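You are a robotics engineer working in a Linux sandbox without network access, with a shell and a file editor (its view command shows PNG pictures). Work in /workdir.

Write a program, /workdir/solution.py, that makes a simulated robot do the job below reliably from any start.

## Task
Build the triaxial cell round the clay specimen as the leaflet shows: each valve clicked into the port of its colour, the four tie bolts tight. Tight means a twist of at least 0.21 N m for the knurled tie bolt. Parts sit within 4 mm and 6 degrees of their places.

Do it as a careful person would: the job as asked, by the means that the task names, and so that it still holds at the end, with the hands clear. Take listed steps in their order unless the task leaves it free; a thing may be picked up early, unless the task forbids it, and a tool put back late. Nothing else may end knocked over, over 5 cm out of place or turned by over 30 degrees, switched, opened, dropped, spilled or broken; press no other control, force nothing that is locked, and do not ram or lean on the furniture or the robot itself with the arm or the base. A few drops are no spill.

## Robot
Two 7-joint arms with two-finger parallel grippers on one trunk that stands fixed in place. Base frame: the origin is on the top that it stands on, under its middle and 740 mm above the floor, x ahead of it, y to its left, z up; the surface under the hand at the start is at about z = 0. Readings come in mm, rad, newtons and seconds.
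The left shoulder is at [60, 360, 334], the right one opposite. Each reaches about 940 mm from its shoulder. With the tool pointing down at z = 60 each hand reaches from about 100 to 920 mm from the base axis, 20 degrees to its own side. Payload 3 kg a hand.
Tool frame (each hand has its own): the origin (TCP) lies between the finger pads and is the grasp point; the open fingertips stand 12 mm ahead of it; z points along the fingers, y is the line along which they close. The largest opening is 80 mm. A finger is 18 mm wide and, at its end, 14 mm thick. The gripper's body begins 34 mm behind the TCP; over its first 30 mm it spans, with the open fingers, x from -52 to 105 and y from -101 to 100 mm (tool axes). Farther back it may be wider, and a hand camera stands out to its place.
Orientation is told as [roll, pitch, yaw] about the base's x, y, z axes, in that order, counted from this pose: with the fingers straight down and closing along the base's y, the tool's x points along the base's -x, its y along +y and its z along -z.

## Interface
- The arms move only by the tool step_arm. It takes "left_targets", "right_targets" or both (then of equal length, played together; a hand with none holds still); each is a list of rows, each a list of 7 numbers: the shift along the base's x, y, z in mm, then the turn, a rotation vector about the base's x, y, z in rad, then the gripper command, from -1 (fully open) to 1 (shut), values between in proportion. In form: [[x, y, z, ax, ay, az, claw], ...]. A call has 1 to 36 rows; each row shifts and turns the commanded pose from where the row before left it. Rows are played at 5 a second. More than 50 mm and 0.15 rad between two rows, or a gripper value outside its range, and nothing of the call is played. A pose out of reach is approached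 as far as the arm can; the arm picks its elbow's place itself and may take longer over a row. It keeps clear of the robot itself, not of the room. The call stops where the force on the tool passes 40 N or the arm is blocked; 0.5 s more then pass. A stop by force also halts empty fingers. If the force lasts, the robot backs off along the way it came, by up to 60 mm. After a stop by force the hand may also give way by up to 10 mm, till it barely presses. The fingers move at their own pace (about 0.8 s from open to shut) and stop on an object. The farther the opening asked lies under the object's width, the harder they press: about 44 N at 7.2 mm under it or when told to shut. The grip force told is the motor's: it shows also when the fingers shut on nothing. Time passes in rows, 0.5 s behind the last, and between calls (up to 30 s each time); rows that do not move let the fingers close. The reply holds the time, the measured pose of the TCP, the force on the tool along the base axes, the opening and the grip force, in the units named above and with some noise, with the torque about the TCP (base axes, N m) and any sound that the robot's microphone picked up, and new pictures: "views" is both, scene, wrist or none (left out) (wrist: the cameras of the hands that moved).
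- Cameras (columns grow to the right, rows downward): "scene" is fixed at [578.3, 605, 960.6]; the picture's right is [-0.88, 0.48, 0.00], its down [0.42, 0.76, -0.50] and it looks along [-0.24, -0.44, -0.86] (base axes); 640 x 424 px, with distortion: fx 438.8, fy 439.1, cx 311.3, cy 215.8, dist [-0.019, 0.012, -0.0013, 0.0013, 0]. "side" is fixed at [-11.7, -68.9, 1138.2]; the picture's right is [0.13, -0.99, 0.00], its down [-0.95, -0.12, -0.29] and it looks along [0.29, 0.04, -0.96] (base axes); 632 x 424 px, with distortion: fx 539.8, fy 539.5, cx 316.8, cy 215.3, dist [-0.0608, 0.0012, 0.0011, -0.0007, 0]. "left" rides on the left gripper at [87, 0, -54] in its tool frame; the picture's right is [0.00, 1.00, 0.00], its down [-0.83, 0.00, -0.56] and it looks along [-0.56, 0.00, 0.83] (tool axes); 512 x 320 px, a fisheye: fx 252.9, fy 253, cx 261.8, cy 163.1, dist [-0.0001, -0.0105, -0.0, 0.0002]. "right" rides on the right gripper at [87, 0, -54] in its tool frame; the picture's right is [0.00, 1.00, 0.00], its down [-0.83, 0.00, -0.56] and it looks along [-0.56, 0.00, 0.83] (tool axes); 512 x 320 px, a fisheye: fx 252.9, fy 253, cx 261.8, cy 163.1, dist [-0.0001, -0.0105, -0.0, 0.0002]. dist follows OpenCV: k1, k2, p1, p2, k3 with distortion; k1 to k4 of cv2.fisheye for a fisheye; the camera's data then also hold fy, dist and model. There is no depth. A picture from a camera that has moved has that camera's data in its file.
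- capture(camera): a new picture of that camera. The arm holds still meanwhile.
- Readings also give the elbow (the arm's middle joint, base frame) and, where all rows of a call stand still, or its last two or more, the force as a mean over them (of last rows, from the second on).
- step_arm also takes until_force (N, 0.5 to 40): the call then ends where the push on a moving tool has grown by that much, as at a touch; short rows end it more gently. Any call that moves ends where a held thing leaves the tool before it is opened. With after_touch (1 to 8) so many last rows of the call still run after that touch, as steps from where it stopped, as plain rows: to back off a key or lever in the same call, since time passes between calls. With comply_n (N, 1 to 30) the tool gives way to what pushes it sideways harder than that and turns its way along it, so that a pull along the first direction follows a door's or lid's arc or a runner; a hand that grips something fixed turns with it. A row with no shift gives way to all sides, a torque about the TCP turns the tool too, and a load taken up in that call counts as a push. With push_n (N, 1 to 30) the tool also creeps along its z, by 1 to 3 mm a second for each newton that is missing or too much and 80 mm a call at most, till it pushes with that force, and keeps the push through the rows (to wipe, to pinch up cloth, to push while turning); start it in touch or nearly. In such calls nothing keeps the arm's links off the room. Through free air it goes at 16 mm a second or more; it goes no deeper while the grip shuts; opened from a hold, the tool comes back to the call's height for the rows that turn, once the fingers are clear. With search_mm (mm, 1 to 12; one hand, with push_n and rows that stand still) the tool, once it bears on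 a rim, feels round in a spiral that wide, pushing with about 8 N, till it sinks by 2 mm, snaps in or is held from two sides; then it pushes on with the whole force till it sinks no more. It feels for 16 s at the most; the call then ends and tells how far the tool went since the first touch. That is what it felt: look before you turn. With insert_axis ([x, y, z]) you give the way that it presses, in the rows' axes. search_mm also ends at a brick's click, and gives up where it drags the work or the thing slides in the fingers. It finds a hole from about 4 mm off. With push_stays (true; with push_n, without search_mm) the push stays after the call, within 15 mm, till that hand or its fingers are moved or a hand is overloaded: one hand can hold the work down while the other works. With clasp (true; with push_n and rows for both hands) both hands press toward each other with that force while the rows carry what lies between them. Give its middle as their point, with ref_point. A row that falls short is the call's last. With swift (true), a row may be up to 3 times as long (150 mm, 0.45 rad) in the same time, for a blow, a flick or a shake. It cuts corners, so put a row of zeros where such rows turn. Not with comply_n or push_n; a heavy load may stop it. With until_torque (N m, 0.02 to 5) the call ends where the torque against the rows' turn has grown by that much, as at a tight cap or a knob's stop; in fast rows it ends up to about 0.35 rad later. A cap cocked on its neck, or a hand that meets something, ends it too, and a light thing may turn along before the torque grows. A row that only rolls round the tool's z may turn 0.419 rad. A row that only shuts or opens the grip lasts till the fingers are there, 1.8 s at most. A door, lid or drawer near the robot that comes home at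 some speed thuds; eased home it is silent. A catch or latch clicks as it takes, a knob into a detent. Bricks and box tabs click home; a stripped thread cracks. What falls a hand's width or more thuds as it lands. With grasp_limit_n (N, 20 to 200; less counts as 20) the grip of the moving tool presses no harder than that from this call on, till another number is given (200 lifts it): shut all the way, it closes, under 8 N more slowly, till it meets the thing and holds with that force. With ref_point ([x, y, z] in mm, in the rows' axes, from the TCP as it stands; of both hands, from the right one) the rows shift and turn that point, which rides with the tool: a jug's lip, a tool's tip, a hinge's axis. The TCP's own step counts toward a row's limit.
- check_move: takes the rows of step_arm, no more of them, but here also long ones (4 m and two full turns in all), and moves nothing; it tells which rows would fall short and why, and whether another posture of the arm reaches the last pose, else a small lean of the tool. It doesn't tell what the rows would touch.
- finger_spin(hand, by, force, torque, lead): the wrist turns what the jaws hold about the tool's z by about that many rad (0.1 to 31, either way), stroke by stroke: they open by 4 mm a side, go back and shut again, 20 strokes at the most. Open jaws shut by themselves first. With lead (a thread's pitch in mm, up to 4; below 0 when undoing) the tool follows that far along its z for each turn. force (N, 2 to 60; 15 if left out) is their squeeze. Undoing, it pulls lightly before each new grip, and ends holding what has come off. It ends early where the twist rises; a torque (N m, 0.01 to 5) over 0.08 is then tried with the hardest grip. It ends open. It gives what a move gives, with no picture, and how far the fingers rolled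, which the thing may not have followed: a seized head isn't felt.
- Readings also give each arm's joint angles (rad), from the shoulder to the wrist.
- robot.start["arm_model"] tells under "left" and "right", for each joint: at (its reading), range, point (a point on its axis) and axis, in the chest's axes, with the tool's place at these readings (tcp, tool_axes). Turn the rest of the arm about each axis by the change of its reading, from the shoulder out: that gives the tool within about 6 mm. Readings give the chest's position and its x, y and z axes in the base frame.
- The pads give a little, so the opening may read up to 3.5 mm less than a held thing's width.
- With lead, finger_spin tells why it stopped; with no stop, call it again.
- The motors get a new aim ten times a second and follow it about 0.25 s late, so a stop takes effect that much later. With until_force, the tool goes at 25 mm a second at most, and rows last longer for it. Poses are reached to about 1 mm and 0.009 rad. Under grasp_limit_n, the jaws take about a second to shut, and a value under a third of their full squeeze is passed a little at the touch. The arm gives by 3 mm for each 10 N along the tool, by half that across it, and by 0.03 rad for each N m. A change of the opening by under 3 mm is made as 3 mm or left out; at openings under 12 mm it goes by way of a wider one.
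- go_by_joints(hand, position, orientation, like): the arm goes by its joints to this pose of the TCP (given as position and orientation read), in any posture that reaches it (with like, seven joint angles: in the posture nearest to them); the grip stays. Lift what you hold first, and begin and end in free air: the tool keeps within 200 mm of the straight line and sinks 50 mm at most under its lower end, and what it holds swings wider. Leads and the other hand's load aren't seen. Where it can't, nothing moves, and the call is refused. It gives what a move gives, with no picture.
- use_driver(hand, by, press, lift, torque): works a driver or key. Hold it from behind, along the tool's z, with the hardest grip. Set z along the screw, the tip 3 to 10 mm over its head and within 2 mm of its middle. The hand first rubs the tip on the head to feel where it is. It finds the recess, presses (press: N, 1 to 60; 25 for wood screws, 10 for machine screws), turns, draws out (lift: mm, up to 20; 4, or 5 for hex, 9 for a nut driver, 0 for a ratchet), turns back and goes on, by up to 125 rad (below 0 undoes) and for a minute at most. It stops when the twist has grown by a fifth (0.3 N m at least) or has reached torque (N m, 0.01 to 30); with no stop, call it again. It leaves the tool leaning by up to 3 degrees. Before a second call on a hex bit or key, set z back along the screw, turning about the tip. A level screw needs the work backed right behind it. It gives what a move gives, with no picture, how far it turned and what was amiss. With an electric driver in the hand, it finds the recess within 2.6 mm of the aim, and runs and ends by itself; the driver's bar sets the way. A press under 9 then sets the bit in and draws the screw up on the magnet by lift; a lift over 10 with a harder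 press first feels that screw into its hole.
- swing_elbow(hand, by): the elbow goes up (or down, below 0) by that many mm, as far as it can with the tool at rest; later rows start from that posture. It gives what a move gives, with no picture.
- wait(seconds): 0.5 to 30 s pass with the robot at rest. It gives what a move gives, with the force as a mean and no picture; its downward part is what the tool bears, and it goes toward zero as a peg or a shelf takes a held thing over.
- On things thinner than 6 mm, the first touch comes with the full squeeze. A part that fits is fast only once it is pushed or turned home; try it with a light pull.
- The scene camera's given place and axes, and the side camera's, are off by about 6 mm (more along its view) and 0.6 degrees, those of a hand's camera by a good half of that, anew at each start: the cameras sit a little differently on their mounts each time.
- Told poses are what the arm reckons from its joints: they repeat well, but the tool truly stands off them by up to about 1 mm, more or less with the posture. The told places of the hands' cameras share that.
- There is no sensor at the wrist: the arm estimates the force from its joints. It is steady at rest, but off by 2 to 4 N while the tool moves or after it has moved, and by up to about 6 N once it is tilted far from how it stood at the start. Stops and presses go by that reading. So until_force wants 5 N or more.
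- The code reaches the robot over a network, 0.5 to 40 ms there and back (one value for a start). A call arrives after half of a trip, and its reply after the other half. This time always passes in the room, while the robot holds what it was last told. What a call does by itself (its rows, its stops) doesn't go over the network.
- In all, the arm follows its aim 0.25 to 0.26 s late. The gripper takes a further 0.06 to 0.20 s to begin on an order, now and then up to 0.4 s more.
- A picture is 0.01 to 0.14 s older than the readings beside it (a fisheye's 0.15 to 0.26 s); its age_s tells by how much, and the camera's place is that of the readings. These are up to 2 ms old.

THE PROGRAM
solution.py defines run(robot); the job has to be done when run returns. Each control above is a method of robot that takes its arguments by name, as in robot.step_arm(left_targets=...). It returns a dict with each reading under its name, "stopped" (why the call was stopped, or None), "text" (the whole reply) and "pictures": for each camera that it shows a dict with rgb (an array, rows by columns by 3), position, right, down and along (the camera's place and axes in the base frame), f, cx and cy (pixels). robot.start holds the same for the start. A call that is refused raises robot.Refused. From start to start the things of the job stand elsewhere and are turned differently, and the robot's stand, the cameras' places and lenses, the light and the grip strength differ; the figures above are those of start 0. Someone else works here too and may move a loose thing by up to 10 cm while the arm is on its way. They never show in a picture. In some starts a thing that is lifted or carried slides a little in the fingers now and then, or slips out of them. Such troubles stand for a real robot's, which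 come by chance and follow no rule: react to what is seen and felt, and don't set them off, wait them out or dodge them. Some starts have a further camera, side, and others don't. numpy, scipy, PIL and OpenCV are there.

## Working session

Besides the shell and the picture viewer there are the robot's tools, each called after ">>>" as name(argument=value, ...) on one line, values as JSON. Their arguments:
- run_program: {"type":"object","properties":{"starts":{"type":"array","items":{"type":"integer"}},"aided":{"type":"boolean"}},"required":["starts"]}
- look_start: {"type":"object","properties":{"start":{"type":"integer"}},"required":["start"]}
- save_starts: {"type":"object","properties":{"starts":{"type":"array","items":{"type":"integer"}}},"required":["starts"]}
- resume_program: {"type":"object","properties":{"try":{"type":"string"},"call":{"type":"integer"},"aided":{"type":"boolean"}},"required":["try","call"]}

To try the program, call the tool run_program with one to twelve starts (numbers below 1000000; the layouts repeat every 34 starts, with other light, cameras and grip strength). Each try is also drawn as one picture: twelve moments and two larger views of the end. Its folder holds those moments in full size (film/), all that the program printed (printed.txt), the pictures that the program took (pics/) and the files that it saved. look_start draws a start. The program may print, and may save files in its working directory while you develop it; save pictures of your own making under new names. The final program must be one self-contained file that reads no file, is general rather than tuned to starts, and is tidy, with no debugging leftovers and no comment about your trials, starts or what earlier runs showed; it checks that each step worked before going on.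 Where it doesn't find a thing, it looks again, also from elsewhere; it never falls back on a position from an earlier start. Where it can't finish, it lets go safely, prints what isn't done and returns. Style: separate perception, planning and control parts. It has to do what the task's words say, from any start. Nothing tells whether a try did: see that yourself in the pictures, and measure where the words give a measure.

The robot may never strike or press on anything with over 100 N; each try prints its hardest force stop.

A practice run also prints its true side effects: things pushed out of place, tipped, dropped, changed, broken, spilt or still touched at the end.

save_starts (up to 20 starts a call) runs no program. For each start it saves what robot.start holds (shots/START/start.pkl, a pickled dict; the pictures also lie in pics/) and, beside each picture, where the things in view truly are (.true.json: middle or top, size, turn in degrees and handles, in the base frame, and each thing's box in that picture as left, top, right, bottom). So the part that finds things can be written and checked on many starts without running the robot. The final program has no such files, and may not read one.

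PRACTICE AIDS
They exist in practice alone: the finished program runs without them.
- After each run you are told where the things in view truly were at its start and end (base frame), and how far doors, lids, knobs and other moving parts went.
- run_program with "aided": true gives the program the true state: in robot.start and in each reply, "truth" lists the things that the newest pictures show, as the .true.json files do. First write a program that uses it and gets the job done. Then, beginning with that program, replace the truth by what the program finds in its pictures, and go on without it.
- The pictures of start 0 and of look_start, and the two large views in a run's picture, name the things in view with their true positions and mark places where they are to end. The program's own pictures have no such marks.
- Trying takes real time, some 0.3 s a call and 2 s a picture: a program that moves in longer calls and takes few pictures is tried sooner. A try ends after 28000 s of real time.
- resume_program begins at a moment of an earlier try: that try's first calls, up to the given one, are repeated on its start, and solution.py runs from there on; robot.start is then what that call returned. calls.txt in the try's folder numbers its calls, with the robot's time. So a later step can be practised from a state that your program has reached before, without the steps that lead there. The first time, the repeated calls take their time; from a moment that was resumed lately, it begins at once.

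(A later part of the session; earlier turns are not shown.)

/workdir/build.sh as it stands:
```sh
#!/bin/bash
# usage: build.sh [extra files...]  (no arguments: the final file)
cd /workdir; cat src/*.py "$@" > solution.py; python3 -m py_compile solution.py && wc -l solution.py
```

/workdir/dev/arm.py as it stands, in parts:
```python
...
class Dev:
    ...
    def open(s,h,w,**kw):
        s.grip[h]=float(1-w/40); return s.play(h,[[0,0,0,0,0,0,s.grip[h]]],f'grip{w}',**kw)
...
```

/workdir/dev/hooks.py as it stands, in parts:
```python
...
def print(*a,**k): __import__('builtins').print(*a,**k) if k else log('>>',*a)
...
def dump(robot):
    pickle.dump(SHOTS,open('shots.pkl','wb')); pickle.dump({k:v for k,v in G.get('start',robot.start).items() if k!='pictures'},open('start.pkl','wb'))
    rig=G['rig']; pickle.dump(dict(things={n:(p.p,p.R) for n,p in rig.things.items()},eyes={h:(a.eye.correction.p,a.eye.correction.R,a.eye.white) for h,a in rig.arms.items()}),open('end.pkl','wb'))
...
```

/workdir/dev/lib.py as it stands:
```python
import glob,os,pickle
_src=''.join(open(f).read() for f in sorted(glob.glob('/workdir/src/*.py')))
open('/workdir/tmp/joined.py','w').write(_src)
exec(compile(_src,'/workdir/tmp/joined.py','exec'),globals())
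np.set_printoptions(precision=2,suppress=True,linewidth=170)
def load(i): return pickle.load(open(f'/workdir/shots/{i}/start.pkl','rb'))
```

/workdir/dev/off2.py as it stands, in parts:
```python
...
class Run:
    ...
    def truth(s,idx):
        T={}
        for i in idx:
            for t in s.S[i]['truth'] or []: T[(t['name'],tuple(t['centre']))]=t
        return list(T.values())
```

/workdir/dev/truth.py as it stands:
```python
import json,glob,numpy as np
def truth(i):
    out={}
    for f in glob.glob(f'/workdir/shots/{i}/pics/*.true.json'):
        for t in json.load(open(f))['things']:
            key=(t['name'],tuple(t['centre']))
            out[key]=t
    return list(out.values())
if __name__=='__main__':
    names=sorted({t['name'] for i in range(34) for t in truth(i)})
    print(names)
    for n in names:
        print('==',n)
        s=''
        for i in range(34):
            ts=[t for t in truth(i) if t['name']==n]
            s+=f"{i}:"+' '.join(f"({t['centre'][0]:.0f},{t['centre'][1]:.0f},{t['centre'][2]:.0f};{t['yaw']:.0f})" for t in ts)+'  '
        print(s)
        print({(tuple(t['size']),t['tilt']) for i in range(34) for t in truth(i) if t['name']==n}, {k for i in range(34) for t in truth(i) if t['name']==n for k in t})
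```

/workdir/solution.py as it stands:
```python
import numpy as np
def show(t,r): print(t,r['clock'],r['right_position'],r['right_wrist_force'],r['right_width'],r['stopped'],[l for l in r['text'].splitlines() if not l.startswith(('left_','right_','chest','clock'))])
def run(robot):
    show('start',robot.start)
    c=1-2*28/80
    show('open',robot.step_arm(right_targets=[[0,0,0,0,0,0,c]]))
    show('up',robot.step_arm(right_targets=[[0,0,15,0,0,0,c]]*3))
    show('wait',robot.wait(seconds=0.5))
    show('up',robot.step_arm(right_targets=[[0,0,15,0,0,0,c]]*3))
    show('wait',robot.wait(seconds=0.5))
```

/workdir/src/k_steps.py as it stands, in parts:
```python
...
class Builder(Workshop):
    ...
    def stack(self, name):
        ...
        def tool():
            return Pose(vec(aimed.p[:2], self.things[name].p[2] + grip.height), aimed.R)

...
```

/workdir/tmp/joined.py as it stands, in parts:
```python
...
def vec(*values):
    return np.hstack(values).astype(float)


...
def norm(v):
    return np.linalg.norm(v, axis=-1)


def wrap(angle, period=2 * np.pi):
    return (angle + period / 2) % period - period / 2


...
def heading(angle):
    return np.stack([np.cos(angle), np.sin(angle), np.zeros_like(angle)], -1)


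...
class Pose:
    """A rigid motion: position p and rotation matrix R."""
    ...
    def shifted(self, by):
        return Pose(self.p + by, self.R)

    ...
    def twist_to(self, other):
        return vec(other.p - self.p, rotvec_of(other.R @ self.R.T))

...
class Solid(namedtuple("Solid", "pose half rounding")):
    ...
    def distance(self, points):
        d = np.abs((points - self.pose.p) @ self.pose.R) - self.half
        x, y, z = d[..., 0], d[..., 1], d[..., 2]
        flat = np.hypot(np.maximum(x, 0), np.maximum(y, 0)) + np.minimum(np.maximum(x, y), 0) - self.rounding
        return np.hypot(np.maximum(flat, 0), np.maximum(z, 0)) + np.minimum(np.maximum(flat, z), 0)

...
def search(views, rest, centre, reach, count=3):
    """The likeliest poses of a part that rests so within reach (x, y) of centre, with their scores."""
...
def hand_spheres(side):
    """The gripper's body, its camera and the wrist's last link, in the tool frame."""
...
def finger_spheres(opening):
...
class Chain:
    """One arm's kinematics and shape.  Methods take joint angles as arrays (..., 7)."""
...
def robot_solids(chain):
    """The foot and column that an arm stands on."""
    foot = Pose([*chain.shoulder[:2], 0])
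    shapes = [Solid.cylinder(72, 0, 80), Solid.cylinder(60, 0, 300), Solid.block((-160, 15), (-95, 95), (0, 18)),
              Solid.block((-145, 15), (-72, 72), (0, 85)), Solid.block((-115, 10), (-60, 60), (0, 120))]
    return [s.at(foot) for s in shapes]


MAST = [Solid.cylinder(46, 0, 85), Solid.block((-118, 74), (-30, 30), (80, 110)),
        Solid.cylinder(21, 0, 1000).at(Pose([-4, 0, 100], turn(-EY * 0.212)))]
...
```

```bash
cd /workdir/dev; cat > t_near.py <<'E'
from truth import *
rows=[]
for i in range(34):
    for t in truth(i):
        c=np.array(t['centre'][:2])
        d=min(np.hypot(*(c-[60,s*360])) for s in(1,-1)); m=np.hypot(*c)
        rows.append((d,m,i,t['name'],c.round().tolist(),t['yaw']))
for r in sorted(rows)[:26]: print(f"{r[0]:.0f}",r[2:])
print()
for r in sorted(rows,key=lambda r:r[1])[:12]: print(f"{r[1]:.0f}",r[2:])
E
python3 t_near.py; cat off2.py | head -30; sed -n 1,25p off.py
```

```text
111 (10, 'piston anvil', [171.0, -359.0], 115.0)
119 (7, 'clay specimen', [179.0, 351.0], 8.0)
120 (25, 'red valve', [141.0, -448.0], -85.0)
120 (12, 'blue valve', [177.0, -385.0], -2.0)
123 (6, 'clay specimen', [140.0, 267.0], 75.0)
125 (1, 'blue valve', [167.0, 295.0], 114.0)
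128 (0, 'red valve', [164.0, -286.0], -72.0)
130 (5, 'yellow valve', [165.0, -284.0], -166.0)
130 (19, 'red valve', [185.0, -324.0], -129.0)
134 (10, 'clay specimen', [98.0, 232.0], 18.0)
135 (30, 'porous stone', [194.0, 378.0], -95.0)
136 (26, 'porous stone', [196.0, 351.0], -103.0)
136 (31, 'porous stone', [193.0, 330.0], -85.0)
138 (30, 'porous stone', [188.0, 308.0], -95.0)
139 (15, 'porous stone', [192.0, 316.0], -99.0)
140 (9, 'blue valve', [159.0, -261.0], -101.0)
142 (25, 'piston anvil', [186.0, -295.0], -5.0)
142 (31, 'seal ring', [186.0, 425.0], -85.0)
145 (15, 'porous stone', [203.0, 385.0], -99.0)
147 (31, 'piston anvil', [206.0, -347.0], 127.0)
147 (32, 'porous stone', [205.0, 336.0], -101.0)
147 (3, 'blue valve', [158.0, -250.0], 112.0)
150 (4, 'porous stone', [210.0, 356.0], -106.0)
151 (0, 'clay specimen', [13.0, 217.0], 38.0)
152 (22, 'porous stone', [210.0, 333.0], -103.0)
153 (3, 'seal ring', [144.0, 232.0], -72.0)

102 (25, 'clay specimen', [65.0, 78.0], -36.0)
107 (17, 'piston anvil', [99.0, -40.0], 134.0)
107 (4, 'clay specimen', [23.0, 105.0], -13.0)
125 (23, 'piston anvil', [114.0, 52.0], -13.0)
142 (4, 'blue valve', [84.0, 115.0], 137.0)
149 (26, 'piston anvil', [135.0, -62.0], -3.0)
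149 (4, 'piston anvil', [59.0, -137.0], -133.0)
150 (24, 'yellow valve', [147.0, -31.0], 159.0)
155 (20, 'clay specimen', [155.0, 1.0], -145.0)
158 (30, 'yellow valve', [151.0, -48.0], 115.0)
159 (6, 'green valve', [147.0, -60.0], 165.0)
165 (5, 'clay specimen', [141.0, 85.0], -120.0)
from off import *
def P(t): return Pose(*t)
class Run:
    def __init__(s,pat):
        s.d=d=sorted(glob.glob('/workdir/runs/'+pat))[-1]
        s.S=pickle.load(open(d+'/shots.pkl','rb')); s.st=pickle.load(open(d+'/start.pkl','rb')); e=pickle.load(open(d+'/end.pkl','rb'))
        s.things={n:P(t) for n,t in e['things'].items()}
        s.chains={h:Chain(s.st,h) for h in('left','right')}; s.eyes={h:Eye() for h in s.chains}
        for x in s.S: s.eyes[x['cam']].note(s.tool(x),x['pic'])
        for h,y in s.eyes.items(): y.correction=P(e['eyes'][h][:2]); y.white=e['eyes'][h][2]; y.calibrated=True
        s.fixed=MAST+robot_solids(s.chains['left'])+robot_solids(s.chains['right'])
    def tool(s,x,h=None):
        z=x['state']; h=h or x['cam']; return Pose(z[h+'_position'],Rotation.from_euler('xyz',z[h+'_orientation']).as_matrix()@TOOL_DOWN)
    def view(s,i):
        x=s.S[i]; h=x['cam']; z=x['state']; v=View(x['pic'],s.eyes[h],z[h+'_width'],arm_spheres(s.chains,z,h)).behind(s.fixed)
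        v.truth=x['truth']; v.things={n:P(t) for n,t in x['things'].items()}; v.loads={h:(l[0],Pose(l[1],l[2])) for h,l in x['loads'].items()}; v.hand=h; v.i=i; return v
    def truth(s,idx):
        T={}
        for i in idx:
            for t in s.S[i]['truth'] or []: T[(t['name'],tuple(t['centre']))]=t
        return list(T.values())
from lib import *
import glob
from sheet import sheet
def arm_spheres(chains,state,own):
    out=[]
    for h,c in chains.items():
        q=np.array(state[h+'_joint angles']); car=c.hand if h!=own else np.zeros((0,4))
        s=np.c_[c.spheres(q,car),vec(c.links[:,3],car[:,3])]
        if h==own: s=s[c.link_of<4]
        out.append(s);
    return np.vstack(out)
def views_of(d,start=None,sel=None):
    S=pickle.load(open(d+'/shots.pkl','rb')); st=pickle.load(open(d+'/start.pkl','rb')) if start is None else load(start)
    chains={h:Chain(st,h) for h in('left','right')}; eyes={h:Eye() for h in chains}; V=[]; T={}
    S=[s for s in S if s['cam'] in chains]
    for s in S:
        h=s['cam']; z=s['state']; eyes[h].note(Pose(z[h+'_position'],Rotation.from_euler('xyz',z[h+'_orientation']).as_matrix()@TOOL_DOWN),s['pic'])
    for s in S:
        h=s['cam']; z=s['state']; v=View(s['pic'],eyes[h],z[h+'_width'],arm_spheres(chains,z,h)).behind(MAST+robot_solids(chains['left'])+robot_solids(chains['right'])); v.tag=s['tag']; v.truth=s.get('truth'); v.hand=h; V.append(v)
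        for t in s.get('truth') or []: T[(t['name'],tuple(t['centre']))]=t
    for h,e in eyes.items():
        c=[v.table_colour() for v in V if v.hand==h]
        if c: e.white=np.median(c,0)
    return V,list(T.values())
SURV=sorted(glob.glob('/workdir/runs/016*'))
```

```bash
cd /workdir; cat > tmp/probe.py <<'E'
import pickle
def run(robot):
    rig=Rig(robot); out=[]; rng=np.random.default_rng(1)
    def probe(arm,poses):
        rows=[];cur=arm.pose
        for p in poses: rows.append([*map(float,cur.twist_to(p)),0.3]); cur=p
        try: r=robot.check_move(**{arm.hand+'_targets':rows})
        except robot.Refused as e: return 'REF '+str(e)
        return r['text']
    k=0
    for hand,base in(('left',(60,360)),('left',(60,-360)),('right',(60,-360)),('right',(0,0))):
        arm=rig.arms[hand]
        for n in range(110):
            az=rng.uniform(-1.2,1.2) if base[1]*arm.chain.side>0 else rng.uniform(-0.2,1.3)*arm.chain.side if base[1] else rng.uniform(-1.3,0.3)
            z=rng.choice([14,60,90,140]); yaw=rng.uniform(-2.6,2.6); tilt=rng.choice([0,0,0.35,-0.35,0.7,-0.7])
            far=Pose.tool(vec(base,z)+330*heading(az),yaw,tilt); near=Pose.tool(vec(base,z)+30*heading(az),yaw,tilt)
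            t=probe(arm,[far,near]); out.append((hand,base,az,z,yaw,tilt,t))
            if n<3: print(hand,base,round(az,2),z,round(yaw,2),tilt,t)
    pickle.dump(out,open('probe.pkl','wb'))
E
./build.sh tmp/probe.py
```

```text
2411 solution.py
```

>>> run_program(starts=[0])

```text
start 0: the program ran to its end; ended at 2 s after 440 calls; force stops 0; side effects: none; picture: runs/028_start0/film.png
truly, at the start (base frame, mm): cell base middle [312.0, 41.0, 22.0], turned 92.0 degrees; porous stone middle [258.0, 288.0, 20.0], turned -94.0 degrees; porous stone middle [253.0, 218.0, 20.0], turned -94.0 degrees; clay specimen middle [13.0, 217.0, 38.0], turned 38.0 degrees; specimen top cap middle [485.0, 466.0, 11.0], turned -168.0 degrees; seal ring middle [265.0, 382.0, 20.0], turned -94.0 degrees; clear chamber middle [392.0, 354.0, 70.0], turned -70.0 degrees; top plate middle [399.0, -118.0, 23.0], turned -88.0 degrees; loading piston middle [253.0, -305.0, 64.0], turned -92.0 degrees; piston anvil middle [426.0, -206.0, 11.0], turned -95.0 degrees; red valve middle [164.0, -286.0, 9.0], turned -72.0 degrees; blue valve middle [469.0, 92.0, 9.0], turned 80.0 degrees; green valve middle [296.0, -385.0, 9.0], turned -49.0 degrees; yellow valve middle [499.0, -2.0, 9.0], turned -63.0 degrees; knurled tie bolt middle [303.0, -307.0, 102.0], turned -92.0 degrees; knurled tie bolt middle [353.0, -308.0, 102.0], turned -92.0 degrees
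truly, at the end (base frame, mm): cell base middle [312.0, 41.0, 22.0], turned 92.0 degrees; porous stone middle [258.0, 288.0, 20.0], turned -94.0 degrees; porous stone middle [253.0, 218.0, 20.0], turned -94.0 degrees; clay specimen middle [13.0, 217.0, 38.0], turned 38.0 degrees; specimen top cap middle [485.0, 466.0, 11.0], turned -168.0 degrees; seal ring middle [265.0, 382.0, 20.0], turned -94.0 degrees; clear chamber middle [392.0, 354.0, 70.0], turned -70.0 degrees; top plate middle [399.0, -118.0, 23.0], turned -88.0 degrees; loading piston middle [253.0, -305.0, 64.0], turned -92.0 degrees; piston anvil middle [426.0, -206.0, 11.0], turned -95.0 degrees; red valve middle [164.0, -286.0, 9.0], turned -72.0 degrees; blue valve middle [469.0, 92.0, 9.0], turned 80.0 degrees; green valve middle [296.0, -385.0, 9.0], turned -49.0 degrees; yellow valve middle [499.0, -2.0, 9.0], turned -63.0 degrees; knurled tie bolt middle [303.0, -307.0, 102.0], turned -92.0 degrees; knurled tie bolt middle [353.0, -308.0, 102.0], turned -92.0 degrees
left (60, 360) 0.03 140 -1.85 -0.7 left hand would fall short: row 2 (row 2: joint 2, 4 at its end (1 is at the shoulder); short by 129.0 mm and 0.0 rad; no clear posture reaches the last pose from here)
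left (60, 360) 1.08 14 -0.4 0.0 left hand would fall short: row 2 (row 2: the arm would meet the robot's body; short by 169.0 mm and 0.0 rad; no clear posture reaches the last pose from here)
left (60, 360) 0.79 60 0.26 0.35 left hand would fall short: row 2 (row 2: joint 4 at its end (1 is at the shoulder); short by 156.0 mm and 0.0 rad; no clear posture reaches the last pose from here)
left (60, -360) 0.21 140 1.59 -0.35 left hand would fall short: row 1, 2 (row 1: joint 7 at its end (1 is at the shoulder); short by 48.0 mm and 0.14 rad; no clear posture reaches the last pose from here)
left (60, -360) 0.2 14 1.69 0.0 left hand would fall short: row 1, 2 (row 1: the arm would meet the robot's body; short by 56.0 mm and 0.14 rad; no clear posture reaches the last pose from here)
left (60, -360) 0.92 140 1.59 0.0 left hand would fall short: row 2 (row 2: the arm would meet the robot's body; short by 293.0 mm and 0.0 rad; no clear posture reaches the last pose from here)
right (60, -360) 0.32 140 2.25 0.7 right hand would fall short: row 2 (row 2: joint 4 at its end (1 is at the shoulder); short by 256.0 mm and 0.0 rad; no clear posture reaches the last pose from here)
right (60, -360) -0.81 90 1.43 0.7 right hand would fall short: row 2 (row 2: the arm would meet the robot's body; short by 184.0 mm and 0.0 rad; no clear posture reaches the last pose from here)
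right (60, -360) -0.62 140 2.38 0.0 right hand would fall short: row 2 (row 2: the arm would meet the robot's body; short by 248.0 mm and 0.0 rad; no clear posture reaches the last pose from here)
right (0, 0) -0.54 90 -0.71 -0.35 right hand would fall short: row 2 (row 2: the arm would meet the robot's body; short by 166.0 mm and 0.0 rad; no clear posture reaches the last pose from here)
right (0, 0) -0.94 60 0.34 0.0 right hand would fall short: row 1, 2 (row 1: the arm would meet the robot's body; short by 183.0 mm and 0.122 rad; no clear posture reaches the last pose from here)
right (0, 0) 0.2 14 1.9 0.0 right hand would fall short: row 2 (row 2: the arm would meet the robot's body; short by 117.0 mm and 0.0 rad; no clear posture reaches the last pose from here)
```

```bash
cd /workdir/dev; cat > t_body.py <<'E'
from lib import *
import re
out=pickle.load(open('/workdir/runs/028_start0/probe.pkl','rb'))
st=load(0); ch={h:Chain(st,h) for h in('left','right')}
D=[]
for hand,base,az,z,yaw,tilt,t in out:
    m=re.search(r"short: row 2 \(row 2: the arm would meet the robot's body; short by ([\d.]+) mm and ([\d.]+)",t)
    if m and float(m[2])<0.02:
        r=30+float(m[1]); D.append((hand,base,az,r,Pose.tool(vec(base,z)+r*heading(az),yaw,tilt),yaw,tilt))
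if __name__=='__main__':
  for hand,base,az,r,p,yaw,tilt in D:
    car=np.vstack([ch[hand].hand,finger_spheres(28)]); c=p(car[:,:3])
    S=MAST if base[1]==0 else robot_solids(ch['left' if base[1]>0 else 'right'])
    g=np.array([s.distance(c)-car[:,3] for s in S]); i,k=np.unravel_index(g.argmin(),g.shape)
    print(hand[0],base[1],f"az{az:5.2f} r{r:4.0f} z{p.p[2]:4.0f} rel{wrap(yaw-az):5.2f} t{tilt:5.2f} gap{g.min():4.0f} s{i}",car[k].round().astype(int))
E
python3 t_body.py | sort -k1,2 | awk 'NR%2==0' | head -100
```

```text
l -360 az 0.05 r 188 z  14 rel-1.83 t-0.70 gap  29 s0 [-12 -94 -42   9]
l -360 az 0.15 r 317 z 140 rel 1.25 t 0.00 gap 152 s1 [  0  98 -85  14]
l -360 az 0.28 r 112 z 140 rel-0.08 t 0.70 gap   2 s1 [ 92  -4 -60  18]
l -360 az 0.34 r 204 z  90 rel-1.02 t-0.35 gap  33 s1 [   0  -74 -126   25]
l -360 az 0.45 r 214 z  14 rel-0.46 t-0.35 gap  34 s0 [ 92  -4 -60  18]
l -360 az 0.51 r 122 z  60 rel 0.23 t 0.70 gap  12 s1 [ 92   4 -60  18]
l -360 az 0.56 r 177 z  60 rel-1.95 t-0.70 gap  33 s0 [-12 -94 -42   9]
l -360 az 0.58 r 203 z  60 rel-0.45 t 0.00 gap  46 s1 [ 92  -4 -60  18]
l -360 az 0.63 r 116 z  60 rel 3.06 t-0.70 gap  31 s0 [-5 18  8  5]
l -360 az 0.71 r 241 z  14 rel-2.63 t 0.70 gap  46 s0 [   0  -74 -126   25]
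l -360 az 0.82 r 195 z  60 rel-1.26 t 0.35 gap  37 s0 [ 12 -94 -42   9]
l -360 az 0.86 r 169 z  60 rel-0.79 t 0.00 gap  35 s0 [ 12 -94 -42   9]
l -360 az 0.89 r 171 z  14 rel 0.61 t 0.35 gap  34 s0 [ 92   4 -60  18]
l -360 az 0.94 r 208 z  60 rel-1.66 t 0.00 gap  38 s0 [-12 -94 -42   9]
l -360 az 0.99 r 161 z 140 rel-1.40 t 0.70 gap  10 s1 [ 12 -94 -42   9]
l -360 az 1.17 r 164 z  60 rel-2.19 t-0.35 gap  28 s3 [-12 -94 -42   9]
l 360 az 0.21 r 224 z  60 rel 0.97 t-0.70 gap  26 s1 [   0   98 -118   14]
l 360 az 0.30 r 139 z 140 rel-0.19 t 0.70 gap  29 s1 [ 92  -4 -60  18]
l 360 az 0.53 r 191 z  60 rel-1.66 t-0.70 gap  27 s0 [-12 -94 -42   9]
l 360 az 0.60 r 297 z 140 rel-2.11 t 0.35 gap 126 s1 [   0  -74 -126   25]
l 360 az 0.78 r 278 z 140 rel-2.90 t 0.00 gap 162 s1 [-41  -8 -55  14]
l 360 az 0.87 r 139 z  14 rel-0.34 t 0.70 gap  30 s1 [ 92  -4 -60  18]
l 360 az 0.90 r 247 z  60 rel-3.07 t 0.35 gap  85 s1 [   0    0 -160   47]
l 360 az 1.08 r 199 z  14 rel-1.48 t 0.00 gap  23 s0 [  0 -82 -58  23]
l 360 az 1.11 r 138 z  14 rel-0.89 t 0.70 gap  24 s0 [ 12 -94 -42   9]
l 360 az 1.13 r 130 z 140 rel 0.38 t 0.70 gap  21 s1 [ 92   4 -60  18]
l 360 az-0.00 r 182 z  60 rel 0.40 t 0.35 gap  44 s1 [ 92   4 -60  18]
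l 360 az-0.27 r 200 z  14 rel-1.90 t 0.00 gap  28 s0 [-12 -94 -42   9]
l 360 az-0.46 r 197 z  14 rel 2.75 t 0.35 gap  41 s1 [   0    0 -160   47]
l 360 az-0.53 r 246 z  60 rel 3.03 t 0.35 gap  85 s1 [   0    0 -160   47]
l 360 az-0.72 r 168 z  14 rel 2.06 t-0.70 gap  29 s2 [ 12  94 -42   9]
l 360 az-0.88 r 196 z  14 rel 0.05 t 0.35 gap  44 s0 [ 92   4 -60  18]
l 360 az-0.95 r 274 z  60 rel 0.32 t-0.35 gap  84 s0 [ 92   4 -60  18]
l 360 az-1.10 r 236 z  90 rel 0.89 t-0.35 gap  63 s1 [   0   98 -118   14]
r -360 az 0.11 r 205 z  14 rel 0.62 t-0.35 gap  40 s0 [ 92   4 -60  18]
r -360 az 0.25 r 168 z  14 rel 0.77 t 0.00 gap  26 s0 [ 92   4 -60  18]
r -360 az 0.44 r 214 z  14 rel 0.06 t 0.00 gap  32 s0 [ 92   4 -60  18]
r -360 az 0.50 r 152 z  90 rel-2.32 t-0.70 gap  53 s0 [ -5 -24   8   5]
r -360 az 0.60 r 175 z  14 rel 0.73 t 0.35 gap  44 s0 [ 92   4 -60  18]
r -360 az 0.65 r 208 z  14 rel 1.67 t 0.00 gap  32 s0 [  0  82 -58  23]
r -360 az 0.77 r 171 z  14 rel 0.80 t 0.00 gap  29 s3 [ 12  94 -42   9]
r -360 az 1.07 r 228 z  60 rel-2.19 t 0.70 gap  30 s1 [   0  -98 -118   14]
r -360 az-0.05 r 230 z  14 rel-1.23 t-0.70 gap  35 s0 [   0  -98 -102   14]
r -360 az-0.16 r 180 z  60 rel 1.91 t-0.70 gap  32 s0 [-12  94 -42   9]
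r -360 az-0.26 r 163 z 140 rel 0.99 t 0.70 gap  46 s1 [ 12  94 -42   9]
r -360 az-0.31 r 263 z  90 rel-0.72 t-0.70 gap  69 s1 [   0  -98 -118   14]
r -360 az-0.43 r 227 z  60 rel-0.86 t-0.35 gap  56 s1 [   0  -98 -118   14]
r -360 az-0.49 r 184 z  14 rel-1.24 t 0.35 gap  21 s0 [ 12 -94 -42   9]
r -360 az-0.60 r 152 z  14 rel 2.84 t 0.00 gap  24 s0 [-41   8 -55  14]
r -360 az-0.63 r 243 z  90 rel 0.77 t-0.35 gap  77 s1 [   0   74 -126   25]
r -360 az-0.81 r 214 z  90 rel 2.25 t 0.70 gap  22 s1 [   0   74 -126   25]
r -360 az-0.85 r 273 z  14 rel-0.37 t-0.70 gap  74 s1 [   0    0 -160   47]
r -360 az-0.89 r 235 z  90 rel 1.69 t 0.70 gap  67 s0 [-12  94 -42   9]
r -360 az-1.02 r 125 z 140 rel 2.94 t-0.70 gap  49 s1 [-5 24  8  5]
r -360 az-1.10 r 191 z  14 rel 1.20 t 0.00 gap  21 s0 [ 12  94 -42   9]
r -360 az-1.11 r 146 z  14 rel 3.03 t 0.00 gap  18 s0 [-41   8 -55  14]
r 0 az 0.02 r 161 z  14 rel 0.39 t-0.35 gap  -2 s1 [ 58   0 -84  15]
r 0 az 0.07 r 156 z  60 rel-1.59 t 0.00 gap -17 s1 [-12 -94 -42   9]
r 0 az 0.10 r  72 z  14 rel 2.44 t-0.70 gap -16 s1 [-41   8 -55  14]
r 0 az 0.12 r 107 z  14 rel 2.05 t-0.35 gap  -9 s1 [  0  62 -58  23]
r 0 az 0.14 r  68 z 140 rel 1.94 t-0.70 gap  16 s1 [ 5 18  8  5]
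r 0 az 0.20 r 147 z  14 rel 1.70 t 0.00 gap -30 s1 [  0  82 -84  23]
r 0 az 0.22 r  84 z  14 rel 0.87 t 0.70 gap  -9 s1 [ 92  -4 -60  18]
r 0 az 0.24 r  78 z  90 rel 2.19 t-0.35 gap -20 s1 [  0  25 -12  12]
r 0 az 0.27 r 143 z 140 rel-1.50 t 0.00 gap  38 s2 [ 12 -94 -42   9]
r 0 az 0.30 r 105 z  90 rel 0.24 t 0.00 gap  -3 s2 [ 92   4 -60  18]
r 0 az-0.01 r 120 z  14 rel 0.58 t-0.35 gap -25 s1 [   0    0 -122   47]
r 0 az-0.03 r 150 z  14 rel 2.04 t 0.35 gap -34 s1 [  0  82 -84  23]
r 0 az-0.07 r  90 z  60 rel 0.82 t 0.00 gap -17 s1 [ 12  31 -42   9]
r 0 az-0.10 r  74 z  60 rel 0.41 t 0.35 gap -15 s1 [ 12  31 -42   9]
r 0 az-0.10 r 183 z 140 rel-2.41 t 0.70 gap  50 s1 [-12 -94 -42   9]
r 0 az-0.12 r 137 z  60 rel 1.77 t 0.70 gap -29 s1 [  0  82 -58  23]
r 0 az-0.17 r  72 z  60 rel 0.49 t 0.00 gap -22 s1 [  0  31 -30  12]
r 0 az-0.18 r  63 z  90 rel 2.31 t 0.00 gap -18 s1 [-5 18 -6  5]
r 0 az-0.24 r 111 z  90 rel 0.26 t 0.00 gap  -1 s2 [ 92   4 -60  18]
r 0 az-0.29 r 192 z  90 rel 0.82 t-0.70 gap  21 s1 [  0  82 -58  23]
r 0 az-0.37 r 133 z 140 rel-0.05 t-0.35 gap   3 s2 [ 92  -4 -60  18]
r 0 az-0.40 r 122 z  60 rel 2.71 t 0.70 gap -23 s1 [-41   8 -72  14]
r 0 az-0.43 r 116 z  90 rel 1.73 t 0.35 gap  -5 s1 [  0  29 -24  12]
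r 0 az-0.48 r 166 z  60 rel 1.03 t-0.35 gap  -9 s1 [  0  82 -58  23]
r 0 az-0.52 r 124 z  14 rel 2.94 t 0.35 gap -28 s1 [   0    0 -122   47]
r 0 az-0.54 r 196 z  90 rel-0.17 t-0.35 gap  -6 s1 [ 92  -4 -60  18]
r 0 az-0.56 r  70 z 140 rel 1.37 t 0.70 gap  16 s2 [ 12  81 -42   9]
r 0 az-0.62 r 167 z  14 rel-0.40 t 0.00 gap  -6 s1 [ 92  -4 -60  18]
r 0 az-0.73 r 164 z  14 rel 1.92 t 0.70 gap -21 s1 [  0  82 -84  23]
r 0 az-0.79 r 106 z  14 rel 0.02 t 0.35 gap -22 s1 [ 92   4 -60  18]
```

```bash
cd /workdir; cat > tmp/probe.py <<'E'
import pickle
def run(robot):
    rig=Rig(robot); out=[]; rng=np.random.default_rng(2)
    def probe(arm,poses,c):
        rows=[];cur=arm.pose
        for p in poses: rows.append([*map(float,cur.twist_to(p)),c]); cur=p
        try: r=robot.check_move(**{arm.hand+'_targets':rows})
        except robot.Refused as e: return 'REF '+str(e)
        return r['text']
    for hand,base,N in(('left',(60,-360),900),('right',(60,360),500),('left',(60,360),600),('right',(60,-360),600)):
        arm=rig.arms[hand]
        for n in range(N):
            az=rng.uniform(-1.3,1.3) if base[1]*arm.chain.side>0 else rng.uniform(-0.3,1.6)*arm.chain.side
            z=rng.choice([14,14,14,35,62,90,130]); yaw=rng.uniform(-3.1,3.1); tilt=rng.uniform(-1.1,1.1)
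            far=Pose.tool(vec(base,z)+300*heading(az),yaw,tilt); near=Pose.tool(vec(base,z)+30*heading(az),yaw,tilt)
            t=probe(arm,[far.shifted(vec(60,0,120)),far,near],0.3); out.append((hand,base,az,z,yaw,tilt,t))
    pickle.dump(out,open('probe.pkl','wb'))
E
./build.sh tmp/probe.py
```

```text
2409 solution.py
```

>>> run_program(starts=[0])

```text
start 0: the program ran to its end; ended at 9 s after 2600 calls; force stops 0; side effects: none; picture: runs/029_start0/film.png
truly, at the start (base frame, mm): cell base middle [312.0, 41.0, 22.0], turned 92.0 degrees; porous stone middle [258.0, 288.0, 20.0], turned -94.0 degrees; porous stone middle [253.0, 218.0, 20.0], turned -94.0 degrees; clay specimen middle [13.0, 217.0, 38.0], turned 38.0 degrees; specimen top cap middle [485.0, 466.0, 11.0], turned -168.0 degrees; seal ring middle [265.0, 382.0, 20.0], turned -94.0 degrees; clear chamber middle [392.0, 354.0, 70.0], turned -70.0 degrees; top plate middle [399.0, -118.0, 23.0], turned -88.0 degrees; loading piston middle [253.0, -305.0, 64.0], turned -92.0 degrees; piston anvil middle [426.0, -206.0, 11.0], turned -95.0 degrees; red valve middle [164.0, -286.0, 9.0], turned -72.0 degrees; blue valve middle [469.0, 92.0, 9.0], turned 80.0 degrees; green valve middle [296.0, -385.0, 9.0], turned -49.0 degrees; yellow valve middle [499.0, -2.0, 9.0], turned -63.0 degrees; knurled tie bolt middle [303.0, -307.0, 102.0], turned -92.0 degrees; knurled tie bolt middle [353.0, -308.0, 102.0], turned -92.0 degrees
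truly, at the end (base frame, mm): cell base middle [312.0, 41.0, 22.0], turned 92.0 degrees; porous stone middle [258.0, 288.0, 20.0], turned -94.0 degrees; porous stone middle [253.0, 218.0, 20.0], turned -94.0 degrees; clay specimen middle [13.0, 217.0, 38.0], turned 38.0 degrees; specimen top cap middle [485.0, 466.0, 11.0], turned -168.0 degrees; seal ring middle [265.0, 382.0, 20.0], turned -94.0 degrees; clear chamber middle [392.0, 354.0, 70.0], turned -70.0 degrees; top plate middle [399.0, -118.0, 23.0], turned -88.0 degrees; loading piston middle [253.0, -305.0, 64.0], turned -92.0 degrees; piston anvil middle [426.0, -206.0, 11.0], turned -95.0 degrees; red valve middle [164.0, -286.0, 9.0], turned -72.0 degrees; blue valve middle [469.0, 92.0, 9.0], turned 80.0 degrees; green valve middle [296.0, -385.0, 9.0], turned -49.0 degrees; yellow valve middle [499.0, -2.0, 9.0], turned -63.0 degrees; knurled tie bolt middle [303.0, -307.0, 102.0], turned -92.0 degrees; knurled tie bolt middle [353.0, -308.0, 102.0], turned -92.0 degrees
```

```bash
cd /workdir/dev; cat > t_body.py <<'E'
from lib import *
import re
out=pickle.load(open('/workdir/runs/029_start0/probe.pkl','rb'))
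st=load(0); ch={h:Chain(st,h) for h in('left','right')}
D=[]
for hand,base,az,z,yaw,tilt,t in out:
    m=re.search(r"short: row 3 \(row 3: (.*?); short by ([\d.]+) mm and ([\d.]+)",t)
    if m and float(m[3])<0.02:
        r=30+float(m[2]); D.append((hand,base[1]*ch[hand].side>0,az,r,Pose.tool(vec(0,0,z)+r*heading(az),yaw,tilt),yaw,tilt,'body' in m[1],base[1]))
print(len(D),sum(d[7] for d in D),sum(d[7] and not d[1] for d in D))
def arrays(sel):
    return np.array([d[4].p for d in sel]),np.array([d[4].R for d in sel]),np.array([ch[d[0]].side for d in sel])
if __name__=='__main__':
  sel=[d for d in D if d[7] and not d[1] and d[3]<285]; p,R,side=arrays(sel)
  H=np.vstack([hand_spheres(-1),finger_spheres(28)])
  C=np.einsum('nij,nkj->nki',R,H[None,:,:3]*np.stack([np.ones(len(sel)),-side,np.ones(len(sel))],1)[:,None])+p[:,None]
  def gap(x):
      B=x.reshape(-1,4); return (norm(C[:,:,None]-B[:,:3])-B[:,3]-H[:,3,None]).min((1,2))
  x0=np.array([[-10,0,60,100],[0,0,140,85],[0,0,220,70],[0,0,330,90.]]).ravel()
  f=least_squares(lambda x:vec(gap(x),0.02*(x-x0)),x0,loss='soft_l1',f_scale=4); print(f.x.reshape(-1,4)); g=gap(f.x); print(np.percentile(g,[2,10,25,50,75,90,98]))
  # free hand
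  best=None
  for seed in range(3):
    rng=np.random.default_rng(seed)
    h0=np.array([[0,y,-62,32] for y in(-75,-25,25,75)]+[[0,0,-130,55],[85,0,-60,30],[0,0,-190,55],[0,22,-5,14],[0,-22,-5,14],[0,-80,-120,20],[0,70,-125,25],[50,0,-90,20],[-30,0,-62,25.]])+rng.normal(0,3,(13,4))
    def gap2(x):
        B=x[:16].reshape(-1,4); h=x[16:].reshape(-1,4)
        c=np.einsum('nij,nkj->nki',R,h[None,:,:3]*np.stack([np.ones(len(sel)),-side,np.ones(len(sel))],1)[:,None])+p[:,None]
        return (norm(c[:,:,None]-B[:,:3])-B[:,3]-h[:,3,None]).min((1,2))
    y0=vec(f.x,h0.ravel()); f2=least_squares(lambda x:vec(gap2(x),0.03*(x-y0)),y0,loss='soft_l1',f_scale=2,max_nfev=60); g=gap2(f2.x)
    print(f2.cost,np.percentile(g,[2,10,25,50,75,90,98]))
    if best is None or f2.cost<best.cost: best=f2
  print(best.x.reshape(-1,4).round())
E
python3 t_body.py
```

```text
1664 1154 523
[[  0.02  -0.42  75.09 104.67]
 [ -2.08  -0.   131.89 103.21]
 [  5.64  24.67 233.11  72.99]
 [  0.     0.   330.    90.  ]]
[-12.06  -4.44  -2.51  -0.29   2.61   9.81  38.9 ]
2215.573687984643 [-5.37 -2.95 -1.29  0.01  1.31  2.75 40.65]
2224.0286387981696 [-5.36 -2.74 -1.38  0.05  1.21  3.   40.71]
2228.5833601247964 [-5.59 -2.78 -1.39  0.06  1.17  2.98 40.7 ]
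[[  -0.    0.   71.   97.]
 [  -1.   -0.  120.   97.]
 [   9.   14.  262.   70.]
 [  -0.   -0.  330.   90.]
 [   0.  -84.  -50.   31.]
 [ -24.  -21.  -50.   31.]
 [  -2.   21.  -64.   32.]
 [  -0.   82.  -47.   30.]
 [   0.   -1. -154.   56.]
 [  90.   -0.  -69.   29.]
 [  -1.    5. -210.   52.]
 [   0.   53.    8.   17.]
 [  -2.  -53.   20.   10.]
 [ -23.  -75. -123.   20.]
 [  -1.   93. -103.   20.]
 [  51.   -1.  -86.   26.]
 [ -37.    6.  -55.   27.]]
```

```bash
cd /workdir/dev; ls ../runs | grep -E "^01[5-9]|^02[0-2]" | tr '\n' ' '; python3 - <<'E'
from truth import *
for t in truth(10): print(t)
E
cat ../src/d4_stock.py; grep -n "def settled" -A14 ../src/d3_find.py; grep -n "def resting_as" -A12 ../src/d3_find.py
```

```text
015_start28 016_start34 016_start38 016_start39 016_start40 016_start44 016_start45 016_start46 016_start59 017_start46 018_start28 019_start28 019_start46 020_start28 021_start28 021_start46 022_start28 022_start46 {'name': 'cell base', 'centre': [264.0, 46.0, 22.0], 'size': [150.0, 176.0, 44.0], 'yaw': 90.0, 'tilt': 0, 'foot_top_z': [0.0, 44.0], 'box': [227, -118, 361, -41]}
{'name': 'porous stone', 'centre': [270.0, 307.0, 20.0], 'size': [38.0, 38.0, 6.0], 'yaw': -86.0, 'tilt': 0, 'foot_top_z': [17.0, 24.0], 'box': [415, -77, 451, -44]}
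{'name': 'porous stone', 'centre': [274.0, 238.0, 20.0], 'size': [38.0, 38.0, 6.0], 'yaw': -86.0, 'tilt': 0, 'foot_top_z': [17.0, 24.0], 'box': [382, -87, 419, -56]}
{'name': 'clay specimen', 'centre': [98.0, 232.0, 38.0], 'size': [38.0, 38.0, 76.0], 'yaw': 18.0, 'tilt': 0, 'foot_top_z': [0.0, 76.0]}
{'name': 'specimen top cap', 'centre': [372.0, 288.0, 11.0], 'size': [38.0, 38.0, 21.0], 'yaw': 38.0, 'tilt': 0, 'foot_top_z': [0.0, 21.0], 'box': [404, -32, 438, 0]}
{'name': 'seal ring', 'centre': [264.0, 402.0, 20.0], 'size': [93.0, 93.0, 5.0], 'yaw': -86.0, 'tilt': 0, 'foot_top_z': [17.0, 22.0], 'box': [429, -83, 505, -3]}
{'name': 'clear chamber', 'centre': [398.0, 447.0, 70.0], 'size': [92.0, 92.0, 140.0], 'yaw': -81.0, 'tilt': 0, 'foot_top_z': [0.0, 140.0], 'box': [438, -36, 533, 68]}
{'name': 'top plate', 'centre': [355.0, -134.0, 23.0], 'size': [114.0, 114.0, 46.0], 'yaw': -180.0, 'tilt': 0, 'foot_top_z': [0.0, 46.0], 'box': [113, -81, 218, 2]}
{'name': 'loading piston', 'centre': [236.0, -327.0, 64.0], 'size': [12.0, 12.0, 115.0], 'yaw': -92.0, 'tilt': 0, 'foot_top_z': [6.0, 121.0], 'box': [62, -71, 70, -65]}
{'name': 'piston anvil', 'centre': [171.0, -359.0, 11.0], 'size': [26.0, 26.0, 22.0], 'yaw': 115.0, 'tilt': 0, 'foot_top_z': [0.0, 22.0]}
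{'name': 'red valve', 'centre': [470.0, -47.0, 9.0], 'size': [20.0, 20.0, 47.0], 'yaw': 80.0, 'tilt': 85, 'foot_top_z': [-5.0, 23.0], 'box': [215, 3, 235, 32]}
{'name': 'blue valve', 'centre': [520.0, -217.0, 9.0], 'size': [20.0, 20.0, 47.0], 'yaw': 177.0, 'tilt': 85, 'foot_top_z': [-5.0, 23.0], 'box': [120, 47, 146, 66]}
{'name': 'green valve', 'centre': [187.0, -219.0, 9.0], 'size': [20.0, 20.0, 47.0], 'yaw': -140.0, 'tilt': 85, 'foot_top_z': [-5.0, 23.0]}
{'name': 'yellow valve', 'centre': [144.0, 168.0, 9.0], 'size': [20.0, 20.0, 47.0], 'yaw': 115.0, 'tilt': 85, 'foot_top_z': [-5.0, 23.0]}
{'name': 'knurled tie bolt', 'centre': [286.0, -328.0, 102.0], 'size': [28.0, 28.0, 191.0], 'yaw': -92.0, 'tilt': 0, 'foot_top_z': [6.0, 197.0], 'box': [24, -76, 84, -21]}
{'name': 'knurled tie bolt', 'centre': [336.0, -330.0, 102.0], 'size': [28.0, 28.0, 191.0], 'yaw': -92.0, 'tilt': 0, 'foot_top_z': [6.0, 197.0], 'box': [9, -57, 83, 10]}
# Larger things come first, so that what they cover is not taken for a smaller one.
STOCK = ["leaflet", "base", "plate", "tray", "bolt rack", "valve stand", "ring", "stone 1", "stone 2", "specimen",
         *BOLTS, *VALVES, "chamber", "anvil", "cap"]
FLAT_THINGS = ["base", "plate", "tray", "valve stand", "bolt rack"]
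TABLE_MIDDLE, TABLE_REACH = vec(330, 0, 0), (390, 700)


def nearest_rest(name, pose):
    """The way of resting that is most like that pose."""
    return min(look_of(name).rests[::-1], key=lambda rest: abs(rest.pose.axis[2] - pose.axis[2]))


def resting_as(name, pose):
    """The way of resting that is most like that pose, at its height."""
    rest = nearest_rest(name, pose)
    return rest._replace(pose=Pose(vec(rest.pose.p[:2], pose.p[2]), rest.pose.R))


def hiding_places(name, things, centre, reach):
    """Trials for a part that may have fallen over, and may lie on top of a flat thing."""
    rests = look_of(name).rests
    trials = [(rest, centre, reach) for rest in rests]
    for flat in FLAT_THINGS:
        if flat in things and flat != name and norm((things[flat].p - centre)[:2]) < np.max(reach) + 120:
            top = SHAPES[flat][0].at(things[flat])
            extent = np.abs(top.pose.R) @ top.half
            trials += [(rest._replace(pose=rest.pose.shifted((top.pose.p + extent) * EZ)), top.pose.p, extent[:2])
                       for rest in rests]
    return trials


def find(views, name, things, trials):
    """Searches the pictures for a part by trials (rest, centre, reach); returns its pose or None."""
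    look = look_of(name)
    twins = [pose.p for other, pose in things.items() if other != name and look_of(other) is look]
    best, most = None, look.least
    for rest, middle, extent in trials:
        for score, pose in search(views, rest, middle, extent, count=4):
            if score + 1 > 2 * most and all(norm(pose.p - p) > 15 for p in twins):
                fit = measure(views, name, pose)
                if score + fit.quality > 2 * most:
                    best, most = fit.pose, (score + fit.quality) / 2
    return best and measure_around(views, name, best).pose


def settled(name, pose):
    """The rest on the table that a part comes to when it is let go at that pose."""
    rest = nearest_rest(name, pose).pose
    middle = SHAPES[kind_of(name)][0].pose.p
    yaw = bearing(pose.axis) if abs(rest.axis[2]) < 0.8 else pose.yaw - rest.yaw
    turned = Pose.flat([0, 0, 0], yaw) * rest
    return turned.shifted((pose(middle) - turned(middle)) * [1, 1, 0])


def take_stock(views):
    """The poses of all things that the pictures of the table show."""
    things = {}
    for name in STOCK:
        pose = find(views, name, things, [(look_of(name).rests[0], TABLE_MIDDLE, TABLE_REACH)])
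        if pose:
            things[name] = pose
            views = [view.behind(solids_of({name: pose})) for view in views]
    bolts = [things[name].p for name in BOLTS if name in things]
    if "bolt rack" in things and bolts:
        holes = things["bolt rack"](RACK_HOLES)
        things["piston"] = LOOKS["piston"].rests[0].pose.shifted(holes[cdist(holes, bolts).min(1).argmax()])
    return things
```

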